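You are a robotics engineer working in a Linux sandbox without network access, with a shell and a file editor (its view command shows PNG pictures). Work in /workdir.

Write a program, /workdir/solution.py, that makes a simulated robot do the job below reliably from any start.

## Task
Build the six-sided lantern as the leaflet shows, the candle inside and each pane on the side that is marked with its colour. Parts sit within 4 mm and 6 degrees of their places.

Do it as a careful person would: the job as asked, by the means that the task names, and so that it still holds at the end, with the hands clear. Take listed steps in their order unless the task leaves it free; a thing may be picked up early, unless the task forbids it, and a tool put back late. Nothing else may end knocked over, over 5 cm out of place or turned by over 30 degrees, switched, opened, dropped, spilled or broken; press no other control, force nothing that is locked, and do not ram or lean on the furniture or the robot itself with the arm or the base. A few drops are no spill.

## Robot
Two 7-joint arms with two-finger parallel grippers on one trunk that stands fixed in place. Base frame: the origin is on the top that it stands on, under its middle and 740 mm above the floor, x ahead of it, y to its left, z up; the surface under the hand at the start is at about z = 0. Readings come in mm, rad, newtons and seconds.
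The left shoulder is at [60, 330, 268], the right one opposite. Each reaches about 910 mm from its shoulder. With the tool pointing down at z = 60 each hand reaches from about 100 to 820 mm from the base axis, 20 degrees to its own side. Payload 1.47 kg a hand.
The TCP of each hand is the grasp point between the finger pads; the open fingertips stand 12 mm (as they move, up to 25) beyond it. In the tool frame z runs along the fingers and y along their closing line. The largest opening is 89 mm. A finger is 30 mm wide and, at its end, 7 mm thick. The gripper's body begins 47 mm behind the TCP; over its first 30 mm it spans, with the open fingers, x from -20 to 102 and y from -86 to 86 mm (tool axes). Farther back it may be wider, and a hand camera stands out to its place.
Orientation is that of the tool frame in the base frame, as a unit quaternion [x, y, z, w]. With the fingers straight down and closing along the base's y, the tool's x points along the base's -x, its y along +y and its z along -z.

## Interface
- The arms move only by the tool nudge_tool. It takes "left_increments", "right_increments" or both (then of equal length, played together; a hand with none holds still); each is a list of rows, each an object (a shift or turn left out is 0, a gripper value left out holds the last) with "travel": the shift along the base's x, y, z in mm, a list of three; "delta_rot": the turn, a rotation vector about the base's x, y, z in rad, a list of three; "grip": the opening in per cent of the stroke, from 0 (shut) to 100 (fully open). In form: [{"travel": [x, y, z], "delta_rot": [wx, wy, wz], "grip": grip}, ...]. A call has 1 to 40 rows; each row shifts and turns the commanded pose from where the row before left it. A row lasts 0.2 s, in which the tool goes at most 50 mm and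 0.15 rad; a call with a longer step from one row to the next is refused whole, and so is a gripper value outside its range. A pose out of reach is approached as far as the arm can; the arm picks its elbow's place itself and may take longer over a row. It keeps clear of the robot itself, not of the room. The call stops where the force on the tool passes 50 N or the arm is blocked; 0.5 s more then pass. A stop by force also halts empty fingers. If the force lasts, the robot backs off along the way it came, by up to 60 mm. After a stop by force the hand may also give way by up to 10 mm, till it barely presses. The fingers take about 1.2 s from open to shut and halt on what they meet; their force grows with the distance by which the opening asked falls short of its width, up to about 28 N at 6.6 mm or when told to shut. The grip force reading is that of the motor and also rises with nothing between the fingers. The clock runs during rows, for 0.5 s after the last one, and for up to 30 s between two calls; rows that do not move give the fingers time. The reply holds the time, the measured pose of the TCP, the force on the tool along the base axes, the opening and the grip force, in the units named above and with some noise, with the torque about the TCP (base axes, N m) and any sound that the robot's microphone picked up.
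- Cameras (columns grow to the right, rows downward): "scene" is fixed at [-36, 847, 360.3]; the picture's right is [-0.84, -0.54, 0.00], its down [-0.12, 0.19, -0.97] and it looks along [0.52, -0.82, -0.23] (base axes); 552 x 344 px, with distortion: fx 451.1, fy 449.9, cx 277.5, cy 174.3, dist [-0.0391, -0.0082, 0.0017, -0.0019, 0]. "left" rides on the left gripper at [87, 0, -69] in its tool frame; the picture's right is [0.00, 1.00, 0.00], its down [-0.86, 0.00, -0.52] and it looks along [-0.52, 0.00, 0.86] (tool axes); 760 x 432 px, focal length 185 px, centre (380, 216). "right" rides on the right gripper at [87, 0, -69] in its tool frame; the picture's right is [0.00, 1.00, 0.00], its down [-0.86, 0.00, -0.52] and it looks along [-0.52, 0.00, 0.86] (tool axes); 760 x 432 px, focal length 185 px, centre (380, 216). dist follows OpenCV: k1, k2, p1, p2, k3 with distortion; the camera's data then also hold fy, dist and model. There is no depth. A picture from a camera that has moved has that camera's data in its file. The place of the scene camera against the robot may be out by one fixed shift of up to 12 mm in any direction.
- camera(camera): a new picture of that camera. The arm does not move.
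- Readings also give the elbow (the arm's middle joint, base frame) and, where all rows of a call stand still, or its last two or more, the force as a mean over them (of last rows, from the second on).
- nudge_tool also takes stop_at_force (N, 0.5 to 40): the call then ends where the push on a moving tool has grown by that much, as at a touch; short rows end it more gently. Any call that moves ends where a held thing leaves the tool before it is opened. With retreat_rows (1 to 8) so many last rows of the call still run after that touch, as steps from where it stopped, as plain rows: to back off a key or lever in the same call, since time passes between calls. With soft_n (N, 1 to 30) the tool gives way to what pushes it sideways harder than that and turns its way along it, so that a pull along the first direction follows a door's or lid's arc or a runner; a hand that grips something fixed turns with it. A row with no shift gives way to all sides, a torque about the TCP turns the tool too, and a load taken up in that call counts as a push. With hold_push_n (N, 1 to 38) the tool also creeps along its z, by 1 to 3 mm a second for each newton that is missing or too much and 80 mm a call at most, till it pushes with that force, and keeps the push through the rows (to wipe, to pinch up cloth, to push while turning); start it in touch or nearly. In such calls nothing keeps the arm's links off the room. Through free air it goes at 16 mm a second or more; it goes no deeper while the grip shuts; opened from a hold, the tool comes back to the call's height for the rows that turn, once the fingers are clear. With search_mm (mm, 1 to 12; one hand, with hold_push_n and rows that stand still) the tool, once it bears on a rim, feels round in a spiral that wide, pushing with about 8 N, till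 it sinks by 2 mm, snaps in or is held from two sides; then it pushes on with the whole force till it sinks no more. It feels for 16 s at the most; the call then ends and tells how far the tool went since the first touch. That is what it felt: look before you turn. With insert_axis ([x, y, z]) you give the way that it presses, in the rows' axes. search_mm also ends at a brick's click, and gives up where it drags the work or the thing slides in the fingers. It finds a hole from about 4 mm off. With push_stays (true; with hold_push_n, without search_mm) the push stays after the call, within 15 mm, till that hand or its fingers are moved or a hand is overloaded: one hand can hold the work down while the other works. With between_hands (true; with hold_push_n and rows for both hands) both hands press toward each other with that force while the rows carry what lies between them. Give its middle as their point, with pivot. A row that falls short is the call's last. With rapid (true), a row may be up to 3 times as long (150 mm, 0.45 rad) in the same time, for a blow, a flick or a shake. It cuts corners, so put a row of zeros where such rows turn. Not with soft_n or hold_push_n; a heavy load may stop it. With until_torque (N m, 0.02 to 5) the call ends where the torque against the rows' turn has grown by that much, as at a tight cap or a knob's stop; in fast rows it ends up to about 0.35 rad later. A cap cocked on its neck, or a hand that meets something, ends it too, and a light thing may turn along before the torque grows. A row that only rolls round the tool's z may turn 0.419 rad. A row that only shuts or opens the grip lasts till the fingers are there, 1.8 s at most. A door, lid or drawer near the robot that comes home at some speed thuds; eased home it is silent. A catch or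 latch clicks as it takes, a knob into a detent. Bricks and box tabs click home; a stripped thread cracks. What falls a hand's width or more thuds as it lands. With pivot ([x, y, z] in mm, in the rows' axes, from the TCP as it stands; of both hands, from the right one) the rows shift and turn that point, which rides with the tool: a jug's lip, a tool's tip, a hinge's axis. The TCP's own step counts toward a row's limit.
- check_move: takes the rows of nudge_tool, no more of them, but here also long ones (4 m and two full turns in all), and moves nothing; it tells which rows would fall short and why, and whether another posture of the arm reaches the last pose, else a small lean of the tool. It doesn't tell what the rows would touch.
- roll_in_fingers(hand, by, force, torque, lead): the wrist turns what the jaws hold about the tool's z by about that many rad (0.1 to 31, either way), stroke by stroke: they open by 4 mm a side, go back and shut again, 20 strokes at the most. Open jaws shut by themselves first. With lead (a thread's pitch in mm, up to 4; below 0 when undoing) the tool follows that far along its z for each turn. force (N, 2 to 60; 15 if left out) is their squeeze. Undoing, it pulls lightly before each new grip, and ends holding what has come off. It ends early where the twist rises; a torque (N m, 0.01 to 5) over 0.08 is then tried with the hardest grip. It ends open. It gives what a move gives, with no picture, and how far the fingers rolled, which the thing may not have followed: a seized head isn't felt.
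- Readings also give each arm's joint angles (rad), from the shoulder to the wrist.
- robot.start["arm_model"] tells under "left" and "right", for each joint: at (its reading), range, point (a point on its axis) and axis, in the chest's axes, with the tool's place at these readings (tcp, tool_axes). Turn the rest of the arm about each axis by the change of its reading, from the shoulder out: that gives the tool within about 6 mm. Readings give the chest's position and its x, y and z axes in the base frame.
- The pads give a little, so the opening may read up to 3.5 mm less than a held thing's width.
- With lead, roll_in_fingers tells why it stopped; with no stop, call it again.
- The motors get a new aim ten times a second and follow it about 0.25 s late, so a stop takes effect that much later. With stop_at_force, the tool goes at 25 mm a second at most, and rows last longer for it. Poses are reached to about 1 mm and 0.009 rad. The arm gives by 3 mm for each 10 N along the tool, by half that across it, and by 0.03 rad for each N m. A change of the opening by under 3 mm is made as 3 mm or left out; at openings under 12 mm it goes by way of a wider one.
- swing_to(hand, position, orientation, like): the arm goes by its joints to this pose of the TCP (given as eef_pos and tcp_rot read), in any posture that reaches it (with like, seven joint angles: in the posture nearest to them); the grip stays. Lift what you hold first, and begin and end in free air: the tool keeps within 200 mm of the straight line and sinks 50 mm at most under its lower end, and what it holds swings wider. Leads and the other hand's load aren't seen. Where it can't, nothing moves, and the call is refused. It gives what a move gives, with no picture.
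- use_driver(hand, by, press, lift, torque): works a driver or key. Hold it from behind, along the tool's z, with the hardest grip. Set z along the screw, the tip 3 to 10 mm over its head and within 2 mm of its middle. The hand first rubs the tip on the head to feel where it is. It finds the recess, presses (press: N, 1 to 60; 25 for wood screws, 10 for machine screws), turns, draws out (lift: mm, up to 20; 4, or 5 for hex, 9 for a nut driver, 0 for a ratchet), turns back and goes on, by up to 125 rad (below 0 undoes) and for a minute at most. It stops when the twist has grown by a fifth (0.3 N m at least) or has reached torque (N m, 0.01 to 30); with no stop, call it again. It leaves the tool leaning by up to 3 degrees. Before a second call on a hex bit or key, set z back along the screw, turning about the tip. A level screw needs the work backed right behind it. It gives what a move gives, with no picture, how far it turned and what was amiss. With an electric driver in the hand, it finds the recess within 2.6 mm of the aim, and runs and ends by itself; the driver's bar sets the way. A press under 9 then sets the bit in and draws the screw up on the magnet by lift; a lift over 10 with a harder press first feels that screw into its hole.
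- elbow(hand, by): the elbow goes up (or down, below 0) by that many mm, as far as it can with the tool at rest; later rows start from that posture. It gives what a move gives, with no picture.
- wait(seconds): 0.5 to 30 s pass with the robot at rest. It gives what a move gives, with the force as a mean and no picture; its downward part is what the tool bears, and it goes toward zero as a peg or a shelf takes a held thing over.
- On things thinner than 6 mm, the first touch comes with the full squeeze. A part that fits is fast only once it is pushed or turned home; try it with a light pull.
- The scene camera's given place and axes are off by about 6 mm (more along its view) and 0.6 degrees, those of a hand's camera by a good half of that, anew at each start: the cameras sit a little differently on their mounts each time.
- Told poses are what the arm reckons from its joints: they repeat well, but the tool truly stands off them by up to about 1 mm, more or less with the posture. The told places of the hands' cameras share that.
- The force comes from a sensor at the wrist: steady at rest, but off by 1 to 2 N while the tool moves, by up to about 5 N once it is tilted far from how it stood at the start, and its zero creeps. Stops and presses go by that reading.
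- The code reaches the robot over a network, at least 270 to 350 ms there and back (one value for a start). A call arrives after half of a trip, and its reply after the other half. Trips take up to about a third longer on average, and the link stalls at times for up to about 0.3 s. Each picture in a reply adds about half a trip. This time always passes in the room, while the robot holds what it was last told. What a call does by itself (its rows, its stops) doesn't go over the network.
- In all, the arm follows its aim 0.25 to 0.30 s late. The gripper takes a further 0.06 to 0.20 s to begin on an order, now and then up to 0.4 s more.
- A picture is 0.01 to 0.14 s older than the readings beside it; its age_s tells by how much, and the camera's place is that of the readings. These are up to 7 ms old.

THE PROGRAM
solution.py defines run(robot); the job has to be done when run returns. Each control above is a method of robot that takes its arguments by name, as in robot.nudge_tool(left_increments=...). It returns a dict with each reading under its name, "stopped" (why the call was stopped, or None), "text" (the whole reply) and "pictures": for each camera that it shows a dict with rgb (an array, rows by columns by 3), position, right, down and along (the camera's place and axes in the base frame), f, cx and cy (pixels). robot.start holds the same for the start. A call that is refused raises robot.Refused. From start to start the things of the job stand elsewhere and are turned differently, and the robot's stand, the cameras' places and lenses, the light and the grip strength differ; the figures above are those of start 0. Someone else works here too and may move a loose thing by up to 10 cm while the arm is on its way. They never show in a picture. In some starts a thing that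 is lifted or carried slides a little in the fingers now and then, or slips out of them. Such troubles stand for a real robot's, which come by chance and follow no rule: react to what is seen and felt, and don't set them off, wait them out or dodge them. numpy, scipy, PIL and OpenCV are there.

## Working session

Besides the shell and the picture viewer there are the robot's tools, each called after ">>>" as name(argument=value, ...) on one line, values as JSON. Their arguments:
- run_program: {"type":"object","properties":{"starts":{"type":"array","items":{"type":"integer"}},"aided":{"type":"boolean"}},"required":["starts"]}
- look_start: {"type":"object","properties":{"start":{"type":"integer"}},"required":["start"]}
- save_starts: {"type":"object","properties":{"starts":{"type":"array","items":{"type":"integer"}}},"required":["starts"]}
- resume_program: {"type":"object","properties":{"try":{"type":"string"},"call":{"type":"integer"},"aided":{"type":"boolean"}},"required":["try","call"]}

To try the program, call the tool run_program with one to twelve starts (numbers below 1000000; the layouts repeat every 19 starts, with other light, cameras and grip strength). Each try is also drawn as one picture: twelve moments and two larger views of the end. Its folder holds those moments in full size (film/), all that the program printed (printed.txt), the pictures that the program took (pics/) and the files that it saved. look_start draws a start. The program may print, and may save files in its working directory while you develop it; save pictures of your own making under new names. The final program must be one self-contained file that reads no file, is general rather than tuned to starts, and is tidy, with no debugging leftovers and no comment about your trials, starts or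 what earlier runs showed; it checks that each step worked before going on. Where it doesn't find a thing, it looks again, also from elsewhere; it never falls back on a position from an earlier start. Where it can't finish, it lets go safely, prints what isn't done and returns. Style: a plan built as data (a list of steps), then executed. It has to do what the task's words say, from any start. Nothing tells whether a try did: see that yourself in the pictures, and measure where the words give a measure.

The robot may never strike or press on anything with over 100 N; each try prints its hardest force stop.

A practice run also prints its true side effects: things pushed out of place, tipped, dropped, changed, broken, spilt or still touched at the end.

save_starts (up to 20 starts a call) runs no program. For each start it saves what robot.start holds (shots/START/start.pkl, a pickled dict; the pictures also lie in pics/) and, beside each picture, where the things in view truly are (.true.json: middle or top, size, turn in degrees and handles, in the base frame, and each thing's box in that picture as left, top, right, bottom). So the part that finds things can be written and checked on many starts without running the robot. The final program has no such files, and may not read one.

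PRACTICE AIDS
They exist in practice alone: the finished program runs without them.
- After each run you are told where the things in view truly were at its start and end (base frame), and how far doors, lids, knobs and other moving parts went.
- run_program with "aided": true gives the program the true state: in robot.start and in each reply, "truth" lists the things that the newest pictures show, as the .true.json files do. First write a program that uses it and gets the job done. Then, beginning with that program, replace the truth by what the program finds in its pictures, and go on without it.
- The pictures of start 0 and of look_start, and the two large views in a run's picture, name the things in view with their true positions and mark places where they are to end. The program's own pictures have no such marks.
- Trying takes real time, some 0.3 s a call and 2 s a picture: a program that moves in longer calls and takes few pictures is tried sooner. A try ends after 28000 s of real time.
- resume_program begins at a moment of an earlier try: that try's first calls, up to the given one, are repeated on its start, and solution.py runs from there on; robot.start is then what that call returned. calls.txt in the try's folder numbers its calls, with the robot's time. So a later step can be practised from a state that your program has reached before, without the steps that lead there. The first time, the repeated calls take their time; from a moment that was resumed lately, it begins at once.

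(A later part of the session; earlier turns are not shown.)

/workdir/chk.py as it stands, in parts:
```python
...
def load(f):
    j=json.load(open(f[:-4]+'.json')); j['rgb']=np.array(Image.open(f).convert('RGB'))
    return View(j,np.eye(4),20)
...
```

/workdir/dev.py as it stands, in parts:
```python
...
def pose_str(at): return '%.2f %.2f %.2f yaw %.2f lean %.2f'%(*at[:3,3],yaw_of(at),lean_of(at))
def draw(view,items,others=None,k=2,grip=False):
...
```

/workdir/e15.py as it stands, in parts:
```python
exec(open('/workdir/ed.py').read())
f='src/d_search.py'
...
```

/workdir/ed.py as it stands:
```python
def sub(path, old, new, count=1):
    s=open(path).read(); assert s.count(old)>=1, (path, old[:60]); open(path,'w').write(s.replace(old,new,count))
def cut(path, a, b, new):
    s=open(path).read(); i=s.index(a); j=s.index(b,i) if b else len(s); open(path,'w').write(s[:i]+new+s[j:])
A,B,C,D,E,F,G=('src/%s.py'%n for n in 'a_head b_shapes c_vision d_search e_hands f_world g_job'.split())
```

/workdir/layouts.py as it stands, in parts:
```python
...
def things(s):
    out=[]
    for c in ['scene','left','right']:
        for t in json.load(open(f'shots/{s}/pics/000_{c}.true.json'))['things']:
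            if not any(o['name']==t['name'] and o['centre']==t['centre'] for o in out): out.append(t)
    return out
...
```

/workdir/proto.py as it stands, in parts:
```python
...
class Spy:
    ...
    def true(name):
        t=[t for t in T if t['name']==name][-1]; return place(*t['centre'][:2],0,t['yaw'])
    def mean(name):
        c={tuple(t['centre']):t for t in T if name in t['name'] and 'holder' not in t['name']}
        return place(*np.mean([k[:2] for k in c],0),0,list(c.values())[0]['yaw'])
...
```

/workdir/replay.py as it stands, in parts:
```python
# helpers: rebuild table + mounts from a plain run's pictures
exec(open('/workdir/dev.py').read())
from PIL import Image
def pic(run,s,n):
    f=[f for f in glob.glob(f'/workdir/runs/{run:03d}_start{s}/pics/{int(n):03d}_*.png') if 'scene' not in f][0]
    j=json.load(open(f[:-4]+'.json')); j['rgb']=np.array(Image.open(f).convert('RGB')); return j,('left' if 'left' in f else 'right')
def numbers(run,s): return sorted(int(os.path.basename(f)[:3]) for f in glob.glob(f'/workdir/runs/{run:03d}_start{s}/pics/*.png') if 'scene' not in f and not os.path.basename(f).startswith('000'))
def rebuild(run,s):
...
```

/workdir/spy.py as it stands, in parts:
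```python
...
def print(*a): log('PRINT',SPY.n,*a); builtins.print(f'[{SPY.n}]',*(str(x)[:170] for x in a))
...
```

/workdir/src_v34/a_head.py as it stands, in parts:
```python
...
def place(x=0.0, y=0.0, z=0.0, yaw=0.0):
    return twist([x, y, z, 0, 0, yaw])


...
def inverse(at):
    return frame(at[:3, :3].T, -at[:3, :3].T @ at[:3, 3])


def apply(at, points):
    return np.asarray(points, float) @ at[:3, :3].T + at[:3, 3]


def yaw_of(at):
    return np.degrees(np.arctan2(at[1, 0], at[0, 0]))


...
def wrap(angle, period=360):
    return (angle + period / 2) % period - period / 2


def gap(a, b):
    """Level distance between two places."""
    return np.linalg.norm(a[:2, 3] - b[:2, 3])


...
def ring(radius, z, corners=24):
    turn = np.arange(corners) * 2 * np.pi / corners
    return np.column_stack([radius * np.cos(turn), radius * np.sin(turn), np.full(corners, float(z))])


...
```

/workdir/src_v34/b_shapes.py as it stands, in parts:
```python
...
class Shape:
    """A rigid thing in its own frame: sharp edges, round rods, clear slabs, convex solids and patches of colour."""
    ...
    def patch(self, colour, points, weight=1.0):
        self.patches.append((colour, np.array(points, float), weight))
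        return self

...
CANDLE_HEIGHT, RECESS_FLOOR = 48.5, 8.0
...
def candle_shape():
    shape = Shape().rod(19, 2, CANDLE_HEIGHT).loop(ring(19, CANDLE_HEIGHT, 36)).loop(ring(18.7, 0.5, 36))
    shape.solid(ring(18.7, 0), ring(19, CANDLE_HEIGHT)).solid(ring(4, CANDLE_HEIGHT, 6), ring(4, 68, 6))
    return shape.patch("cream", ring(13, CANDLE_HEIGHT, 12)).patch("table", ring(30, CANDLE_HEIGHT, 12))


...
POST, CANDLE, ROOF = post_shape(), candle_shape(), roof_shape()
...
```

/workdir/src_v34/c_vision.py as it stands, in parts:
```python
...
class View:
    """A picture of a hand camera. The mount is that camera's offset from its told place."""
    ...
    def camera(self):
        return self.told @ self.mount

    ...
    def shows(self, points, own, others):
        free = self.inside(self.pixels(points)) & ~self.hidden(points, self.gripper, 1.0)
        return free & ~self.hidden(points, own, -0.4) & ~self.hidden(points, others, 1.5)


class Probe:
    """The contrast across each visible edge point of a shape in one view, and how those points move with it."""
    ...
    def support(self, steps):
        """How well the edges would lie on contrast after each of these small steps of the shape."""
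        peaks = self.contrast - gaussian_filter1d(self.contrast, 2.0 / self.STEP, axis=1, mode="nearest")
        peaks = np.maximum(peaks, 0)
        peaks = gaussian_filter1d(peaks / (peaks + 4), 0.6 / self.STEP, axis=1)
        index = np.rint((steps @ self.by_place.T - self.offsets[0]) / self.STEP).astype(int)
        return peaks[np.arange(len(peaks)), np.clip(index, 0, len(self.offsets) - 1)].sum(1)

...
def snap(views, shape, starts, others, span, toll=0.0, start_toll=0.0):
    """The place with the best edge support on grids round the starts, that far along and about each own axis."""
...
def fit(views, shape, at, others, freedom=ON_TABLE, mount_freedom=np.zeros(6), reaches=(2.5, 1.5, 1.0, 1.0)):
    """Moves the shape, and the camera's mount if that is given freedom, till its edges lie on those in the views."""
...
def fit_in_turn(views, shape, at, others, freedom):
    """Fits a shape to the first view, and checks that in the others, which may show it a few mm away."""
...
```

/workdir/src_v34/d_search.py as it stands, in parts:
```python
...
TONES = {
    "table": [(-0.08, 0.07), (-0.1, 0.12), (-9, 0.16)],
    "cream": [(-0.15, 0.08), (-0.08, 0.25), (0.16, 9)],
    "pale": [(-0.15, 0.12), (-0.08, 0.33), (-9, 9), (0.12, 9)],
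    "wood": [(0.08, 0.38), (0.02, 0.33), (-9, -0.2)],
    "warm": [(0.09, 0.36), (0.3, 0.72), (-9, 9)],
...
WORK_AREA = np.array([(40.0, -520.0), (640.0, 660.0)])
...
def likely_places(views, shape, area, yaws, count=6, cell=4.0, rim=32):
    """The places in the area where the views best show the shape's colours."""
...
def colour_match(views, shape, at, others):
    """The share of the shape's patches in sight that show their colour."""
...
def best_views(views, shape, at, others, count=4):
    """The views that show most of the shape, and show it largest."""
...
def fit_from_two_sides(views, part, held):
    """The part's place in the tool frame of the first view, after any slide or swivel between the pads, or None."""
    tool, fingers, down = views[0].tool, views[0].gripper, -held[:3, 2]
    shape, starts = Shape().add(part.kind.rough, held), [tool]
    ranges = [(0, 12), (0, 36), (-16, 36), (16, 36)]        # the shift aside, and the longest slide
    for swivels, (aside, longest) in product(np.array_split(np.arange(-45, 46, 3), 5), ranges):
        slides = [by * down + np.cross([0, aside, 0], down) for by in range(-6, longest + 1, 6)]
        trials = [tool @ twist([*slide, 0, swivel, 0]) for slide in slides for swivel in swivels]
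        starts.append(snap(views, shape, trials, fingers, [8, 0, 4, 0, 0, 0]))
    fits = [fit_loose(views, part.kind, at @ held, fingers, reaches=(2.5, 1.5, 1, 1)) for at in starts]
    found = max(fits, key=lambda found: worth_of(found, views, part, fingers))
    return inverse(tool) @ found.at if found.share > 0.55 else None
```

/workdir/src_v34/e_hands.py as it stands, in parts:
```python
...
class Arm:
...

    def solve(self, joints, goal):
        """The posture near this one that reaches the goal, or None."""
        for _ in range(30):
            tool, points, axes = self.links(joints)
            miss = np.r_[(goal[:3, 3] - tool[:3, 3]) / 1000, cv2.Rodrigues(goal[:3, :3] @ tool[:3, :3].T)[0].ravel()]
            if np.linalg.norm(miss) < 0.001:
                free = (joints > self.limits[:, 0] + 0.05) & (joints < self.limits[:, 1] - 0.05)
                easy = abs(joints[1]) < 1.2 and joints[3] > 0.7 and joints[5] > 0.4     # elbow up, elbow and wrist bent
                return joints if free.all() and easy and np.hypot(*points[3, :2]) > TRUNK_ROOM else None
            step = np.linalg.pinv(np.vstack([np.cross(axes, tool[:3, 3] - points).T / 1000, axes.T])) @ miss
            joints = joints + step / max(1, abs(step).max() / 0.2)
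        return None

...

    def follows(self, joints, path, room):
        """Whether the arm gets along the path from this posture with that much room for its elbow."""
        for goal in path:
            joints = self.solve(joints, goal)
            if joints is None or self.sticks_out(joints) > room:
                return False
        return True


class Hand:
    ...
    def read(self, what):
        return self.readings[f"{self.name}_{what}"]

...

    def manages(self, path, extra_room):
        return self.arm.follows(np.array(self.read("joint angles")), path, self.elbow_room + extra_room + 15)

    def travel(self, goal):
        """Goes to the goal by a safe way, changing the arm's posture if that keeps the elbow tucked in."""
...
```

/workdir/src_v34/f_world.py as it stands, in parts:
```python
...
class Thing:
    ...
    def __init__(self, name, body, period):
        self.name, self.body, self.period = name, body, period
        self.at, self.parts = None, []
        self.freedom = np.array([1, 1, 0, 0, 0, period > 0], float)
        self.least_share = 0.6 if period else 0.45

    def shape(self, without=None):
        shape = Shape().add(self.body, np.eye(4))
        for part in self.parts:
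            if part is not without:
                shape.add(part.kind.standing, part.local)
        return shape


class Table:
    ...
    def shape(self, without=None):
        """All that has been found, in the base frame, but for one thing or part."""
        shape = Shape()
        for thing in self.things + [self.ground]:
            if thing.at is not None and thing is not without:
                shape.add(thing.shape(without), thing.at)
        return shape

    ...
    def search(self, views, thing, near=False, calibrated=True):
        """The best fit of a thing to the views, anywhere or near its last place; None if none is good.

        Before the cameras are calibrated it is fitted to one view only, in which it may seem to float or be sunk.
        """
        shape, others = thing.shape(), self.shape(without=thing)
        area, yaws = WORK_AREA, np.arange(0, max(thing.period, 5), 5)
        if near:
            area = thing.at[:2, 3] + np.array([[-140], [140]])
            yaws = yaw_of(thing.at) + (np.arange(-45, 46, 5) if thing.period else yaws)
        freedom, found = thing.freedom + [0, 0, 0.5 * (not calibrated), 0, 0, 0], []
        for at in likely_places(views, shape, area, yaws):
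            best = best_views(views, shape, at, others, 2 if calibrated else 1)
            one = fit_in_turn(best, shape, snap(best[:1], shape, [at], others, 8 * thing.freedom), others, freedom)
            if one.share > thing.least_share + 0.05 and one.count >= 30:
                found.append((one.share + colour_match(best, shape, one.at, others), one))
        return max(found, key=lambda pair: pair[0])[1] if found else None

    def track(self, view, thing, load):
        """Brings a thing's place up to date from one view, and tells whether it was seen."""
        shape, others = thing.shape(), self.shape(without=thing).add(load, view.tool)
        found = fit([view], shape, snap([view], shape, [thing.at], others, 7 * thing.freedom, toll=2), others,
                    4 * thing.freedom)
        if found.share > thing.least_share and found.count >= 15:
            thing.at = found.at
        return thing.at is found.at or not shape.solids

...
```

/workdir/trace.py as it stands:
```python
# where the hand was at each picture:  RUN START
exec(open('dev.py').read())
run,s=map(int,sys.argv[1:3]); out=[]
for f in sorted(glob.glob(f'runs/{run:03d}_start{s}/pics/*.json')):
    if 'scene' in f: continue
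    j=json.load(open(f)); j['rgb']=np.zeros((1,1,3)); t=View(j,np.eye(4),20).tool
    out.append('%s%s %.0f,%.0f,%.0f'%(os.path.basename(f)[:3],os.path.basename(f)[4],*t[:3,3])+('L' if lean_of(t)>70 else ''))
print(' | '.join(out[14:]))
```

View /workdir/v.png

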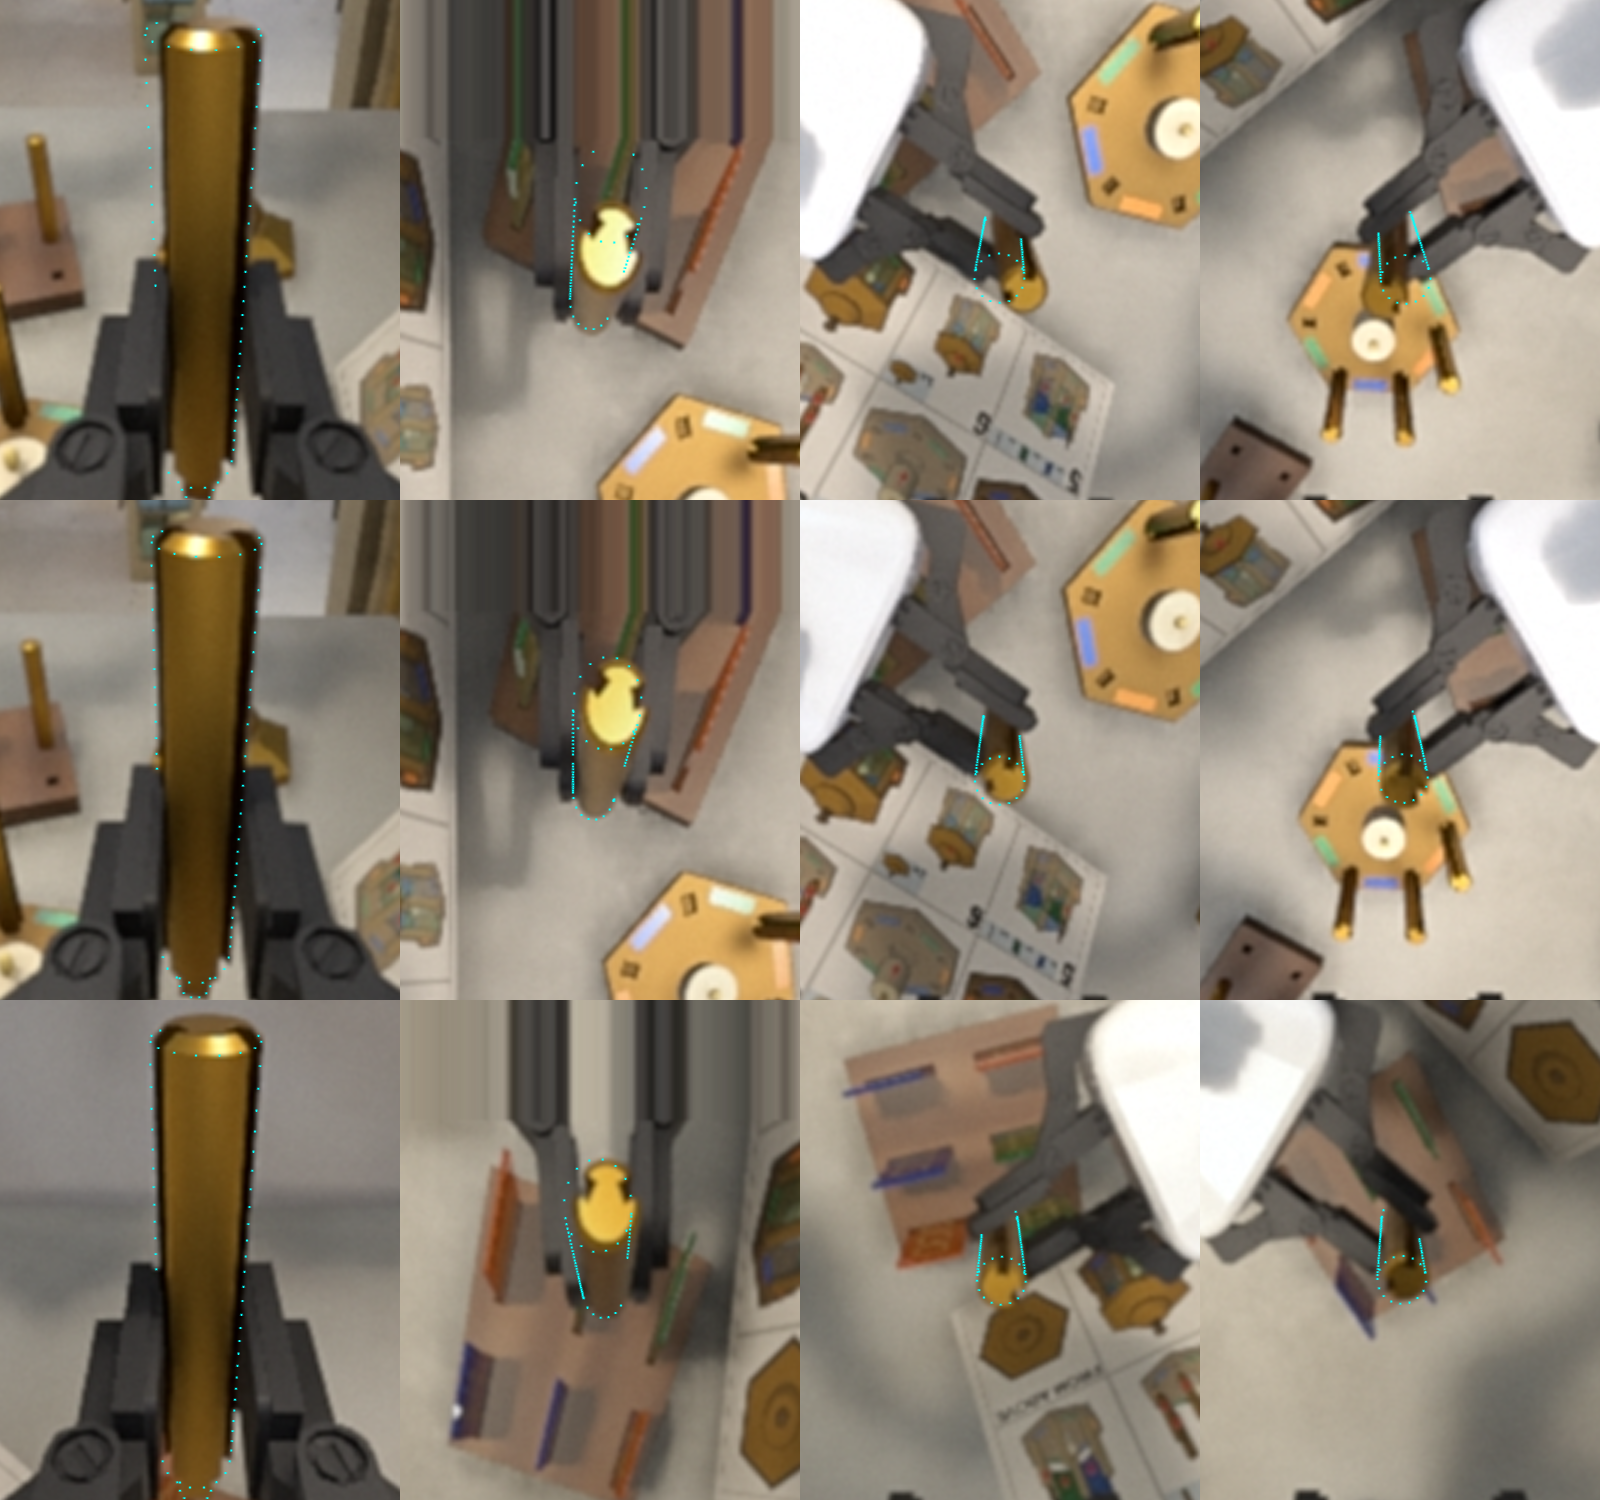

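```bash
cd /workdir && cat spy.py 2>/dev/null | head -80; ls; cat mk.sh; cat > solution.py <<'EOF'
def run(robot):
    import pickle
    s = {k: v for k, v in robot.start.items() if k != "pictures"}
    for k in ("left_eef_pos", "left_tcp_rot", "left_joint angles", "left_opening", "left_elbow"):
        print(k, s.get(k))
    pickle.dump(s, open("state.pkl", "wb"))
EOF
```

```text
# ======== development wrapper
import pickle,builtins,time,inspect,traceback
def log(*a):
    with open('log.txt','a') as f: builtins.print(*a,file=f)
def print(*a): log('PRINT',SPY.n,*a); builtins.print(f'[{SPY.n}]',*(str(x)[:170] for x in a))
def ps(at): return 'None' if at is None else '%.1f %.1f %.1f y%.1f l%.1f'%(*at[:3,3],yaw_of(at),lean_of(at))
def callers(): return '<'.join(f.function for f in inspect.stack(0)[2:9] if f.function not in('call','w','look','<genexpr>','<listcomp>','run','run0','carry_out','ap','advance','make_move','send','<module>'))
class Spy:
    def __init__(s,robot): s.r=robot; s.start=robot.start; s.Refused=robot.Refused; s.n=0; s.last=robot.start; s.truth=None; s.B=None
    def __getattr__(s,name):
        def call(**kw):
            try: r=getattr(s.r,name)(**kw)
            except s.Refused as e: log('   REFUSED',name,callers(),str(e)[:300],{k:np.round(v,2) for k,v in kw.items() if k in('position','like')}); raise
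            s.n+=1
            if name=='camera':
                hn=kw['camera']; h=s.B.hands[hn=='right']; T=s.B.table; s.truth=r.get('truth')
                state=dict(things=[t.at for t in T.things],parts=[(p.kind.name,p.colour,p.thing and (T.things+[T.ground]).index(p.thing),p.local,p.fitted) for p in T.parts],marks=T.marks,part=h.part and T.parts.index(h.part),as_taken=h.known,held=h.held)
                pickle.dump(dict(p=dict(r['pictures'][hn]),hand=hn,read={k:v for k,v in s.last.items() if k not in('pictures','text','truth')},truth=r.get('truth'),tag=callers(),mount=h.mount,state=state),open(f'p{s.n:03d}.pkl','wb'))
            elif name=='check_move':
                if 'fall short' in r['text']: print('CHECK',r['text'][:200])
            else:
                s.last=r
                if r['stopped'] and 'as was asked' not in r['stopped']: print('stopped',callers(),r['stopped'][:70],r['left_eef_pos' if 'left hand' in r['stopped'] else 'right_eef_pos'])
                if 'out of reach' in r['text']: print('REACH',callers(),[l for l in r['text'].split('\n') if 'out of reach' in l][0][50:])
                if 'sound' in r['text'] or 'heard' in r['text']: print('SOUND',[l for l in r['text'].split('\n') if 'sound' in l or 'heard' in l])
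                if 'leant' in r['text']: print('LEANT',callers())
            return r
        return call
def spy(owner,name,text):
    f=getattr(owner,name) if owner else globals()[name]
    def w(*a,**k):
        r=f(*a,**k); t=text(r,*a,**k)
        if t: log(f'[{SPY.n} {SPY.last["time_s"]:.0f}s]',t)
        return r
    setattr(owner,name,w) if owner else globals().__setitem__(name,w)
LASTFIT=[None]
spy(None,'fit',lambda r,*a,**k:LASTFIT.__setitem__(0,r))
spy(Table,'track',lambda r,T,v,th,load:(r or print('LOST',th.name,'%.2f'%LASTFIT[0].share,LASTFIT[0].count,callers())) and f'  track {th.name} {ps(th.at)} s{LASTFIT[0].share:.2f} n{LASTFIT[0].count}')
spy(Table,'search',lambda r,T,v,th,**k:f'search {th.name} {k} {r and ps(r.at)} {r and round(r.share,2)}')
spy(Table,'locate',lambda r,T,v,p,g:f'  locate {p.kind.name} {untwist(inverse(g[0])@r.at).round(1)} s{r.share:.2f} n{r.count}')
spy(Builder,'calibrate',lambda r,B,h:f'calib {h.name} {untwist(h.mount).round(2)} s{LASTFIT[0].share:.2f}')
ap0=Builder.approach
def ap(B,o):
    try: r=ap0(B,o)
    except NoWay: print('NO WAY',o.__name__); raise
    if r.grip and r.part.thing is B.table.ground: print('WAY',r.grip.purpose,r.hand.name,'cost %.0f lean %.0f'%(r.grip.cost,lean_of(r.part.at@r.grip.tool)))
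    return r
Builder.approach=ap
spy(Builder,'approach',lambda r,B,o:(f'{name_of(r.part.colour,r.part.kind.name).upper()} {r.hand.name} turn {heading_of(r.grip.tool):.0f} lean {lean_of(r.grip.tool):.0f} r {r.hand.polar(r.path[0])[0]:.0f} wrist {r.hand.wrist(r.path[0]):.0f} {r.hand.wrist(r.path[-1]):.0f} cost {r.grip.cost}' if r.grip else print('SHOVE',r.hand.name,r.path[1][:3,3].round(),r.path[-2][:3,3].round())))
spy(Hand,'swing',lambda r,h,*a:'travel' in callers() and print('REPOSTURE',h.name,callers()))
MID=dict(post=62,pane=54,candle=34,roof=51); KEY=dict(post='post',pane='pane',candle='votive',roof='roof')
def versus(part,at):
    c=apply(at,[0,0,MID[part.kind.name]]); T=[t for t in SPY.truth or [] if t['name'].endswith(KEY[part.kind.name])]
    if not T: return f'{c.round()} lean {lean_of(at):.0f} yaw {yaw_of(at):.0f}'
    t=min(T,key=lambda t:np.linalg.norm(c-t['centre']))
    return f"{c.round()} err {(c-t['centre']).round(1)} lean {lean_of(at):.1f}/{t['tilt']} yaw {yaw_of(at):.0f}/{t['yaw']:.0f}"
spy(None,'fit_from_two_sides',lambda r,V,p,h:print('TWO SIDES',p.kind.name,'s%.2f'%LASTFIT[0].share,None if r is None else f'{untwist(inverse(h)@r).round(1)} {versus(p,V[0].tool@r)}'))
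spy(Table,'track_stray',lambda r,T,v,p:f'  stray {r} s{LASTFIT[0].share:.2f} n{LASTFIT[0].count} {versus(p,p.at)}')
spy(Hand,'close_on',lambda r,h,g,o,gr:f'  close {r} opening {h.read("opening")} miss {untwist(inverse(g)@h.at).round(1)} force {h.read("ft_force")}')
spy(None,'fit_in_hand',lambda r,v,p,h,o:'  in hand '+('None' if r is None else f'{untwist(inverse(h)@r).round(1)} s{LASTFIT[0].share:.2f}'))
spy(Hand,'push_home',lambda r,h,g,d:((r is None or r>np.clip(d/3,4,7)) and print(f'JAM {h.part.kind.name} {r and round(r,1)}')) or f'  short {r and round(r,1)} miss {untwist(inverse(g)@h.at).round(1)}')
spy(Table,'sits',lambda r,T,v,p:None if r else 'NOT SITTING' if 'look_for' in callers() else print('NOT SITTING',p.kind.name))
spy(Hand,'look',lambda r,h:None)
def strays():
    out=[]
    for t in SPY.truth or []:
        if t['name'].split()[-1] in('post','pane','votive','roof') and (t['tilt']>4): out.append((t['name'],t['centre'],t['yaw'],t['tilt']))
    return out
spy(Builder,'look_for',lambda r,B,p,*a:print('FOUND',p.thing and (p.thing.name,versus(p,p.at)),'' if p.thing else strays()))
run0=globals().get("run0",run)
def run(robot):
    global SPY
    np.set_printoptions(precision=2,suppress=True,linewidth=200)
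    SPY=Spy(robot); init=Builder.__init__
    def w(B,r): init(B,r); SPY.B=B
    Builder.__init__=w
    try: run0(SPY)
    finally: Builder.__init__=init
calib0.py
candles.txt
chk.py
dev.py
drop.py
e1.py
e10.py
e11.py
e12.py
e13.py
e14.py
e15.py
e2.py
e3.py
e4.py
e5.py
e6.py
e7.py
e8.py
e9.py
e_.py
ed.py
exp.py
exp_pane.py
exp_tips.py
gfeat.pkl
gfeat2.pkl
held.pkl
inhand.pkl
inject.py
layouts.png
layouts.py
lib.py
loose.py
m_left.png
m_right.png
m_scene.png
meas.py
measure.py
mk.sh
mkexp.py
mkheld.py
mkset.py
o1.txt
o2.txt
only1.py
passes.pkl
pics
proto.py
proto_full.py
pv.py
rect.py
replay.py
runs
set23.pkl
shots
show.py
sol_v30.py
sol_v31.py
sol_v32.py
sol_v33.py
sol_v34.py
solution.py
spy.py
spy2.py
spyf.py
src
src_v22
src_v23
src_v24
src_v25
src_v26
src_v27
src_v28
src_v29
src_v30
src_v31
src_v32
src_v33
src_v34
start0
strays.pkl
strayset.pkl
swivel.py
t1.py
t10.py
t11.py
t12.py
t13.py
t14.py
t15.py
t16.py
t17.py
t18.py
t2.py
t20.py
t21.py
t22.py
t23.py
t24.py
t25.py
t26.py
t27.py
t28.py
t3.py
t30.py
t31.py
t32.py
t33.py
t34.py
t35.py
t36.py
t37.py
t38.py
t39.py
t4.py
t40.py
t41.py
t42.py
t43.py
t44.py
t45.py
t46.py
t47.py
t48.py
t49.py
t5.py
t50.py
t6.py
t60.py
t61.py
t62.py
t63.py
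t64.py
t65.py
t66.py
t67.py
t68.pkl
t68.py
t69.py
t7.py
t70.py
t71.py
t72.py
t73.py
t74.py
t75.py
t76.py
t77.py
t78.py
t79.py
t8.py
t80.py
t81.py
t82.py
t83.py
t84.py
t85.py
t86.py
t87.out
t87.py
t9.py
t90.py
t91.py
trace.py
two2.pkl
twosides.pkl
v.png
v2.png
#!/bin/bash
cd /workdir; cat src/[a-y]_*.py > solution.py; for f in "$@"; do cat $f >> solution.py; done; python3 -c "import ast;ast.parse(open('solution.py').read())"; wc -l solution.py
```

>>> resume_program(try="060_start120", call=45)

```text
start 120: the program ran to its end; ended at 99 s after 0 calls; force stops 0; side effects: hex candle is still touched; picture: runs/061_start120/film.png
truly, at the start (base frame, mm): lantern plinth middle [409.0, -72.0, 11.0], turned 174.0 degrees; lantern post middle [284.0, 264.0, 70.0], turned -82.0 degrees; lantern post middle [293.0, 210.0, 70.0], turned -82.0 degrees; lantern post middle [301.0, 155.0, 70.0], turned -82.0 degrees; lantern post middle [344.0, 273.0, 70.0], turned -82.0 degrees; lantern post middle [352.0, 219.0, 70.0], turned -82.0 degrees; lantern post middle [360.0, 164.0, 70.0], turned -82.0 degrees; orange pane middle [265.0, -212.0, 62.0], turned -113.0 degrees; green pane middle [316.0, -233.0, 62.0], turned -113.0 degrees; blue pane middle [232.0, -289.0, 62.0], turned -113.0 degrees; orange pane middle [333.0, -332.0, 62.0], turned -113.0 degrees; green pane middle [363.0, -254.0, 62.0], turned -113.0 degrees; blue pane middle [283.0, -311.0, 62.0], turned -113.0 degrees; flameless votive middle [118.0, 237.0, 34.0], turned 164.0 degrees; lantern roof middle [567.0, 306.0, 51.0], turned -74.0 degrees; pane holder middle [297.0, -271.0, 12.0], turned -113.0 degrees
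truly, at the end (base frame, mm): lantern plinth middle [409.0, -72.0, 11.0], turned 174.0 degrees; lantern post middle [284.0, 264.0, 70.0], turned -82.0 degrees; lantern post middle [293.0, 210.0, 70.0], turned -82.0 degrees; lantern post middle [301.0, 155.0, 70.0], turned -82.0 degrees; lantern post middle [344.0, 273.0, 70.0], turned -82.0 degrees; lantern post middle [352.0, 219.0, 70.0], turned -82.0 degrees; lantern post middle [360.0, 164.0, 70.0], turned -82.0 degrees; orange pane middle [265.0, -212.0, 62.0], turned -113.0 degrees; green pane middle [316.0, -233.0, 62.0], turned -113.0 degrees; blue pane middle [232.0, -289.0, 62.0], turned -113.0 degrees; orange pane middle [333.0, -332.0, 62.0], turned -113.0 degrees; green pane middle [363.0, -254.0, 62.0], turned -113.0 degrees; blue pane middle [283.0, -311.0, 62.0], turned -113.0 degrees; flameless votive middle [410.0, -73.0, 274.0], turned -156.0 degrees; lantern roof middle [567.0, 306.0, 51.0], turned -74.0 degrees; leaflet middle [644.0, -83.0, 133.0], turned -81.0 degrees
left_eef_pos [408.3, -71.1, 280.5]
left_tcp_rot [0.918, -0.3, -0.247, -0.081]
left_joint angles [0.803, 0.824, 0.012, 0.672, 0.098, 2.161, 0.215]
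left_opening 37.4
left_elbow [233.9, 148.9, 428.1]
```

```bash
cd /workdir && ./mk.sh && cmp solution.py sol_v34.py && ls runs | tail -3
```

```text
2012 solution.py
060_start125
060_start126
061_start120
```

```bash
cd /workdir && cat > t92.py <<'EOF'
# cache mounts + places for every start that has pictures
exec(open('replay.py').read())
from multiprocessing import Pool
cv2.setNumThreads(1)
D={}
for d in sorted(glob.glob('runs/0[3-6]*_start*')):
    run,s=int(d[5:8]),int(d.split('start')[-1])
    if len(numbers(run,s))>14 and numbers(run,s)[0]<12: D[s]=run
def one(a):
    s,run=a
    try:
        T,get,V=rebuild(run,s)
        N=numbers(run,s); M={pic(run,s,N[k])[1]:V[k].mount for k in (4,8)}
        return dict(run=run,s=s,M=M,at=[t.at for t in T.things])
    except Exception as e: print(run,s,repr(e)); return None
print(len(D))
with Pool(2) as p: R=[r for r in p.map(one,list(D.items())) if r]
pickle.dump(R,open('rebuilt.pkl','wb')); print(len(R))
EOF
export OMP_NUM_THREADS=1 OPENBLAS_NUM_THREADS=1; time python3 t92.py
```

```text
94
94
real	6m59.551s
user	13m26.841s
sys	0m4.092s
```

```bash
cd /workdir && cat > t93.py <<'EOF'
exec(open('replay.py').read())
from multiprocessing import Pool
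cv2.setNumThreads(1)
R=pickle.load(open('rebuilt.pkl','rb'))
TONES['bright']=[(-0.15,0.12),(-0.2,0.33),(-9,9),(0.12,9)]
TONES['plain']=[(-0.12,0.1),(-0.12,0.15),(-9,9),(-9,0.12)]
TONES['dull']=[(-9,9),(-9,9),(-9,9),(-9,0.12)]
top,rim=ring(13,CANDLE_HEIGHT,12),ring(30,CANDLE_HEIGHT,12)
VAR={'A':[('cream',top),('table',rim)],'B':[('bright',top),('dull',rim)],'C':[('bright',top),('plain',rim)],
     'D':[('bright',top),('cream',top),('plain',rim),('table',rim)],'E':[('bright',top),('cream',top),('dull',rim),('plain',rim)]}
def one(r):
    T=Table()
    for t,at in zip(T.things,r['at']): t.at=at
    c=T.things[4]; true=c.at; others=T.shape(without=c); rng=np.random.default_rng(r['s']); out=[]
    N=numbers(r['run'],r['s'])[:13]; V=[]
    for k,n in enumerate(N):
        p,h=pic(r['run'],r['s'],n); V.append(View(p,r['M'][h],88.8 if k<12 else 62))
    for k,v in list(enumerate(V))+[('all',V[:12])]:
        views=v if k=='all' else [v]
        if k!='all':
            if not v.shows(apply(true,ring(19,CANDLE_HEIGHT,12)),Shape(),others).all() or np.linalg.norm(v.camera[:3,3]-true[:3,3])>480: continue
            f=fit([v],CANDLE,snap([v],CANDLE,[true],others,5*c.freedom),others,c.freedom*4)
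            if f.share<0.6: continue
        area=WORK_AREA if k=='all' else true[:2,3]+rng.uniform(-70,70,2)+np.array([[-140],[140]]); row={}
        for name,patches in VAR.items():
            sh=Shape()
            for col,pts in patches: sh.patch(col,pts)
            L=likely_places(views,sh,area,np.array([0]),count=12)
            row[name]=next((i for i,at in enumerate(L) if gap(at,true)<9),99)
        out.append((r['s'],k,row))
    return out
with Pool(2) as p: O=sum(p.map(one,R),[])
pickle.dump(O,open('t93.pkl','wb'))
for grp,sel in (('single',lambda k:k!='all' and k!=12),('over',lambda k:k==12),('all',lambda k:k=='all')):
    for name in VAR:
        a=np.array([row[name] for s,k,row in O if sel(k)]); print(grp,name,len(a),'first',(a==0).sum(),'in 6',(a<6).sum(),'in 12',(a<12).sum())
EOF
export OMP_NUM_THREADS=1 OPENBLAS_NUM_THREADS=1; time python3 t93.py
```

```text
single A 500 first 346 in 6 407 in 12 423
single B 500 first 447 in 6 479 in 12 489
single C 500 first 450 in 6 482 in 12 490
single D 500 first 464 in 6 482 in 12 487
single E 500 first 455 in 6 470 in 12 477
over A 92 first 12 in 6 22 in 12 31
over B 92 first 10 in 6 39 in 12 47
over C 92 first 12 in 6 40 in 12 52
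over D 92 first 18 in 6 37 in 12 51
over E 92 first 15 in 6 30 in 12 32
all A 94 first 93 in 6 93 in 12 93
all B 94 first 84 in 6 94 in 12 94
all C 94 first 94 in 6 94 in 12 94
all D 94 first 94 in 6 94 in 12 94
all E 94 first 89 in 6 90 in 12 94
real	2m0.766s
user	3m51.749s
sys	0m2.132s
```

```bash
cd /workdir && cat > t94.py <<'EOF'
exec(open('replay.py').read())
from multiprocessing import Pool
cv2.setNumThreads(1)
R=pickle.load(open('rebuilt.pkl','rb'))
TONES['bright']=[(-0.15,0.12),(-0.2,0.33),(-9,9),(0.12,9)]
TONES['plain']=[(-0.12,0.1),(-0.12,0.15),(-9,9),(-9,0.12)]
top,rim=ring(13,CANDLE_HEIGHT,12),ring(30,CANDLE_HEIGHT,12)
CANDLE.patches=[]
for col,pts in [('bright',top),('cream',top),('plain',rim),('table',rim)]: CANDLE.patch(col,pts)
def one(r):
    T=Table()
    for t,at in zip(T.things,r['at']): t.at=at
    c=T.things[4]; true=c.at; others=T.shape(without=c); rng=np.random.default_rng(r['s']); out=[]
    N=numbers(r['run'],r['s'])[:13]; V=[]
    for k,n in enumerate(N):
        p,h=pic(r['run'],r['s'],n); V.append(View(p,r['M'][h],88.8 if k<12 else 62))
    for k,v in list(enumerate(V))+[('all',V[:12])]:
        views=v if k=='all' else [v]
        if k!='all':
            if not v.shows(apply(true,ring(19,CANDLE_HEIGHT,12)),Shape(),others).all() or np.linalg.norm(v.camera[:3,3]-true[:3,3])>480: continue
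        area=WORK_AREA if k=='all' else true[:2,3]+rng.uniform(-70,70,2)+np.array([[-140],[140]]); shape=c.shape()
        for i,at in enumerate(likely_places(views,shape,area,np.array([0]))+[true]):
            best=best_views(views,shape,at,others,2)
            f=fit_in_turn(best,shape,snap(best[:1],shape,[at],others,8*c.freedom),others,c.freedom)
            P=Probe(best[0],shape,f.at,others,2)
            sup=P.support(np.zeros((1,6)))[0]/max(1,len(P.contrast))
            near=P.contrast[:,abs(P.offsets)<=0.8].max(1) if len(P.contrast) else np.zeros(1)
            out.append((r['s'],{'all':-1}.get(k,k),i,gap(f.at,true),f.share,f.count,colour_match(best,shape,f.at,others),sup,np.median(near)))
    return out
with Pool(2) as p: O=np.array(sum(p.map(one,R),[]))
np.save('t94.npy',O)
EOF
export OMP_NUM_THREADS=1 OPENBLAS_NUM_THREADS=1; time python3 t94.py; cat > t95.py <<'EOF'
import numpy as np
np.set_printoptions(precision=2,suppress=True,linewidth=200)
O=np.load('t94.npy'); O=O[O[:,5]>=30]
for name,sel in (('single',(O[:,1]>=0)&(O[:,1]<12)),('over',O[:,1]==12),('all',O[:,1]<0)):
    t=O[sel&(O[:,3]<6)&(O[:,2]==6)]; f=O[sel&(O[:,3]>25)&(O[:,4]>0.5)]
    print(name,len(t),len(f))
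    for k,n in ((4,'share'),(6,'colour'),(7,'support'),(8,'contrast')):
        print('  ',n,'true',np.percentile(t[:,k],[0,1,5,25,50]),'false',np.percentile(f[:,k],[50,75,95,99,100]) if len(f) else '')
EOF
python3 t95.py
```

```text
single 500 73
   share true [0.68 0.79 0.85 0.91 0.94] false [0.57 0.63 0.68 0.71 0.72]
   colour true [0.44 0.5  0.62 0.79 0.88] false [0.59 0.65 0.69 0.73 0.75]
   support true [0.34 0.45 0.55 0.61 0.64] false [0.34 0.37 0.45 0.47 0.48]
   contrast true [11.43 17.13 28.26 39.14 46.8 ] false [25.08 34.12 47.55 62.7  67.92]
over 92 7
   share true [0.68 0.74 0.79 0.87 0.91] false [0.54 0.56 0.68 0.71 0.72]
   colour true [0.37 0.39 0.43 0.48 0.59] false [0.59 0.67 0.72 0.72 0.72]
   support true [0.37 0.38 0.46 0.53 0.58] false [0.27 0.31 0.39 0.41 0.42]
   contrast true [ 9.06 12.88 16.42 26.39 31.25] false [10.19 13.39 27.17 31.69 32.82]
all 94 3
   share true [0.8  0.81 0.86 0.91 0.93] false [0.56 0.58 0.59 0.59 0.59]
   colour true [0.57 0.61 0.7  0.78 0.84] false [0.56 0.57 0.57 0.58 0.58]
   support true [0.45 0.51 0.55 0.61 0.63] false [0.28 0.31 0.33 0.33 0.33]
   contrast true [15.75 23.57 28.86 36.12 44.92] false [13.47 16.33 18.63 19.09 19.2 ]
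real	2m9.514s
user	4m12.622s
sys	0m1.683s
```

```bash
cd /workdir && cat > e20.py <<'EOF'
exec(open('/workdir/ed.py').read())
import glob
def sub_any(old,new):
    hits=[f for f in glob.glob('/workdir/src/*.py') if old in open(f).read()]
    assert len(hits)==1,(old,hits); sub(hits[0],old,new)
sub_any('''    return shape.patch("cream", ring(13, CANDLE_HEIGHT, 12)).patch("table", ring(30, CANDLE_HEIGHT, 12))
''','''    for colour, radius in (("cream", 13), ("pale", 13), ("table", 30), ("plain", 30)):
        shape.patch(colour, ring(radius, CANDLE_HEIGHT, 12))
    return shape
''')
sub_any('''    "cream": [(-0.15''','''    "plain": [(-0.12, 0.1), (-0.12, 0.15), (-9, 9), (-9, 0.12)],
    "cream": [(-0.15''')
sub_any('if one.share > thing.least_share + 0.05 and one.count >= 30:','if one.share > 0.65 and one.count >= 30:')
sub_any('''        self.least_share = 0.6 if period else 0.45
''','')
sub_any('if found.share > thing.least_share and found.count >= 15:','if found.share > (0.6 if thing.period else 0.45) and found.count >= 15:')
sub_any('return inverse(tool) @ found.at if found.share > 0.55 else None','return inverse(tool) @ found.at if found.share > 0.45 else None')
sub_any('''    def solve(self, joints, goal):
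        """The posture near this one that reaches the goal, or None."""''','''    def solve(self, joints, goal, slack=0.0):
        """The posture near this one that reaches the goal with the elbow up and elbow and wrist bent, or None."""''')
sub_any('''                easy = abs(joints[1]) < 1.2 and joints[3] > 0.7 and joints[5] > 0.4     # elbow up, elbow and wrist bent
''','''                easy = min(1.2 - abs(joints[1]), joints[3] - 0.7, joints[5] - 0.4) > -slack
''')
sub_any('def follows(self, joints, path, room):','def follows(self, joints, path, room, slack=0.0):')
sub_any('''            joints = self.solve(joints, goal)
''','''            joints = self.solve(joints, goal, slack)
''')
sub_any('''    def manages(self, path, extra_room):
        return self.arm.follows(np.array(self.read("joint angles")), path, self.elbow_room + extra_room + 15)
''','''    def manages(self, path, extra_room):
        """Whether the arm gets along the path as it stands, which may be a little beyond what was planned."""
        return self.arm.follows(np.array(self.read("joint angles")), path, self.elbow_room + extra_room + 15, 0.12)
''')
EOF
python3 e20.py && grep -n least_share src/*.py; cat > t96.py <<'EOF'
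import sys
SRC=sys.argv[1]
exec(open('replay.py').read().replace("exec(open('/workdir/dev.py').read())","exec(open('/workdir/dev.py').read().replace('/workdir/src/','/workdir/'+SRC+'/'))"))
from multiprocessing import Pool
from collections import Counter
cv2.setNumThreads(1)
R=pickle.load(open('rebuilt.pkl','rb'))
def one(r):
    T=Table()
    for t,at in zip(T.things,r['at']): t.at=at
    c=T.things[4]; true=c.at; others=T.shape(without=c); rng=np.random.default_rng(r['s']); out=[]
    N=numbers(r['run'],r['s'])[:13]; V=[]
    for k,n in enumerate(N):
        p,h=pic(r['run'],r['s'],n); V.append(View(p,r['M'][h],88.8 if k<12 else 62))
    for k,v in list(enumerate(V))+[('all',V[:12])]:
        views=v if k=='all' else [v]
        if k!='all':
            if not v.shows(apply(true,ring(19,CANDLE_HEIGHT,12)),Shape(),others).all() or np.linalg.norm(v.camera[:3,3]-true[:3,3])>480: continue
        c.at=place(*rng.uniform(-70,70,2))@true
        f=T.search(views,c,near=k!='all')
        out.append(('all' if k=='all' else 'over' if k==12 else 'single','none' if f is None else 'right' if gap(f.at,true)<7 else 'wrong'))
    return out
with Pool(2) as p: print(SRC,sorted(Counter(sum(p.map(one,R),[])).items()))
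EOF
export OMP_NUM_THREADS=1 OPENBLAS_NUM_THREADS=1; time python3 t96.py src_v34; python3 t96.py src
```

```text
src_v34 [(('all', 'right'), 94), (('over', 'none'), 68), (('over', 'right'), 22), (('over', 'wrong'), 2), (('single', 'none'), 71), (('single', 'right'), 422), (('single', 'wrong'), 7)]
src [(('all', 'right'), 94), (('over', 'none'), 51), (('over', 'right'), 40), (('over', 'wrong'), 1), (('single', 'none'), 13), (('single', 'right'), 487)]
real	1m34.777s
user	3m1.803s
sys	0m1.421s
```

```bash
cd /workdir && cat > t97.py <<'EOF'
exec(open('replay.py').read())
from multiprocessing import Pool
from collections import Counter
cv2.setNumThreads(1)
R=pickle.load(open('rebuilt.pkl','rb'))
def one(r):
    T=Table()
    for t,at in zip(T.things,r['at']): t.at=at
    rng=np.random.default_rng(r['s']); out=[]
    N=numbers(r['run'],r['s'])[:12]; V=[]
    for k,n in enumerate(N):
        p,h=pic(r['run'],r['s'],n); V.append(View(p,r['M'][h],88.8))
    for c in T.things[:4]:
        true=c.at; others=T.shape(without=c); pts=apply(true,c.shape().corners)
        ok=[k for k,v in enumerate(V) if v.shows(pts,Shape(),others).mean()>0.9 and np.linalg.norm(v.camera[:3,3]-true[:3,3])<480]
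        for k in rng.permutation(ok)[:2]:
            c.at=place(*rng.uniform(-70,70,2))@true@place(yaw=rng.uniform(-20,20))
            f=T.search([V[k]],c,near=True); c.at=true
            res='none' if f is None else 'right' if gap(f.at,true)<9 and abs(wrap(yaw_of(f.at)-yaw_of(true),c.period))<5 else 'wrong'
            out.append((c.name,res))
            if res!='right': print(r['run'],r['s'],N[k],c.name,res,f and (pose_str(inverse(true)@f.at),round(f.share,2)),flush=True)
    return out
with Pool(2) as p: print(sorted(Counter(sum(p.map(one,R),[])).items()))
EOF
export OMP_NUM_THREADS=1 OPENBLAS_NUM_THREADS=1; time python3 t97.py
```

```text
34 33 28 pane holder none None
35 45 36 roof wrong ('-8.52 -14.56 0.00 yaw 0.02 lean 0.00', np.float64(0.8))
34 35 34 roof none None
34 36 21 roof none None
36 48 34 roof wrong ('-2.14 -16.72 0.00 yaw 0.21 lean 0.00', np.float64(0.69))
34 38 21 roof wrong ('3.25 -30.59 0.00 yaw -33.26 lean 0.00', np.float64(0.69))
36 50 24 roof none None
36 55 23 roof none None
35 41 11 pane holder wrong ('8.97 -1.60 0.00 yaw -0.27 lean 0.00', np.float64(0.74))
39 70 22 roof wrong ('-9.75 -14.75 0.00 yaw 0.77 lean 0.00', np.float64(0.69))
38 71 29 pane holder wrong ('12.55 0.12 0.00 yaw -0.32 lean 0.00', np.float64(0.72))
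38 72 16 post holder none None
37 61 16 roof none None
38 74 32 roof wrong ('-10.42 -8.92 0.00 yaw -60.40 lean 0.00', np.float64(0.72))
37 63 19 pane holder none None
37 64 36 roof wrong ('-10.03 -12.46 0.00 yaw 59.98 lean 0.00', np.float64(0.8))
38 84 21 roof wrong ('-3.62 -11.91 0.00 yaw 0.11 lean 0.00', np.float64(0.7))
40 76 34 roof wrong ('-5.00 -9.03 0.00 yaw -0.18 lean 0.00', np.float64(0.73))
40 80 16 roof none None
42 92 33 post holder none None
44 100 29 post holder wrong ('163.79 -246.98 0.00 yaw -40.43 lean 0.00', np.float64(0.91))
42 101 17 pane holder wrong ('16.72 -0.13 0.00 yaw 0.25 lean 0.00', np.float64(0.69))
42 107 18 pane holder none None
43 108 22 roof wrong ('-17.02 -0.80 0.00 yaw -0.24 lean 0.00', np.float64(0.67))
60 118 17 pane holder none None
60 119 34 roof none None
58 110 16 post holder none None
58 112 36 roof wrong ('-4.99 -10.60 0.00 yaw 59.37 lean 0.00', np.float64(0.74))
58 112 23 roof none None
53 114 34 roof wrong ('-9.00 -12.59 0.00 yaw 60.10 lean 0.00', np.float64(0.68))
[(('pane holder', 'none'), 4), (('pane holder', 'right'), 181), (('pane holder', 'wrong'), 3), (('plinth', 'right'), 188), (('post holder', 'none'), 3), (('post holder', 'right'), 149), (('post holder', 'wrong'), 1), (('roof', 'none'), 8), (('roof', 'right'), 163), (('roof', 'wrong'), 11)]
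real	2m9.333s
user	4m9.669s
sys	0m1.136s
```

```bash
cd /workdir && cat > t98.py <<'EOF'
exec(open('dev.py').read())
R=pickle.load(open('rebuilt.pkl','rb'))
for L in range(19):
    rs=[r for r in R if r['s']%19==L]
    for k,name in enumerate(('plinth','roof','posts','panes','candle')):
        xy=np.array([r['at'][k][:2,3] for r in rs]); med=np.median(xy,0)
        for r,p in zip(rs,xy):
            if np.linalg.norm(p-med)>12: print(r['run'],r['s'],name,p,med)
EOF
python3 t98.py; ls -d runs/*start100; cat runs/044_start100/printed.txt | head -30; python3 trace.py 44 100 | cut -c1-700
```

```text
runs/043_start100
runs/044_start100
runs/045_start100
runs/046_start100
runs/047_start100
runs/048_start100
runs/049_start100
runs/050_start100
runs/052_start100
[463] The lantern is built.
time 924.9 cpu 27
045l 139,137,200 | 047l 139,134,92 | 058l 320,146,280 | 063l 317,145,72 | 077l 318,146,110 | 083l 227,386,201 | 085l 226,385,165 | 099l 279,101,280 | 103l 279,99,139 | 111l 281,99,176 | 116l 241,332,200 | 119l 242,333,165 | 133l 261,157,279 | 137l 259,155,137 | 144l 260,156,174 | 150l 210,438,200 | 152l 210,437,165 | 166l 338,90,280 | 170l 340,88,138 | 178l 340,89,175 | 183l 283,402,200 | 186l 283,403,165 | 195l 300,205,280 | 199l 298,203,138 | 206l 300,203,175 | 211l 299,350,200 | 213l 298,350,165 | 227l 358,192,280 | 231l 357,191,139 | 242l 358,192,176 | 247l 267,455,200 | 249l 267,455,165 | 258l 377,135,280 | 263l 378,135,138 | 273l 379,134,175 | 280r 322,-79,201 | 282r 321,-80,148 | 292r
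```

```bash
cd /workdir && cat > t99.py <<'EOF'
exec(open('replay.py').read())
R=pickle.load(open('rebuilt.pkl','rb')); r=[r for r in R if r['s']==100][0]
T=Table()
for t,at in zip(T.things,r['at']): t.at=at
p,h=pic(44,100,29); v=View(p,r['M'][h],88.8); c=T.things[2]; true=c.at; sh=c.shape(); others=T.shape(without=c)
bad=true@place(163.79,-246.98,0,-40.43)
for at in (true,bad):
    f=fit_in_turn([v],sh,snap([v],sh,[at],others,8*c.freedom),others,c.freedom); print(pose_str(f.at),f.share,f.count,colour_match([v],sh,f.at,others))
cv2.imwrite('v.png',draw(v,[(sh,true),(sh,bad)],others))
EOF
python3 t99.py
```

```text
255.56 394.80 0.00 yaw 106.59 lean 0.00 0.9041095890410958 584 0.5666406
450.32 633.04 0.00 yaw 66.37 lean 0.00 0.9767441860465116 86 0.627
```

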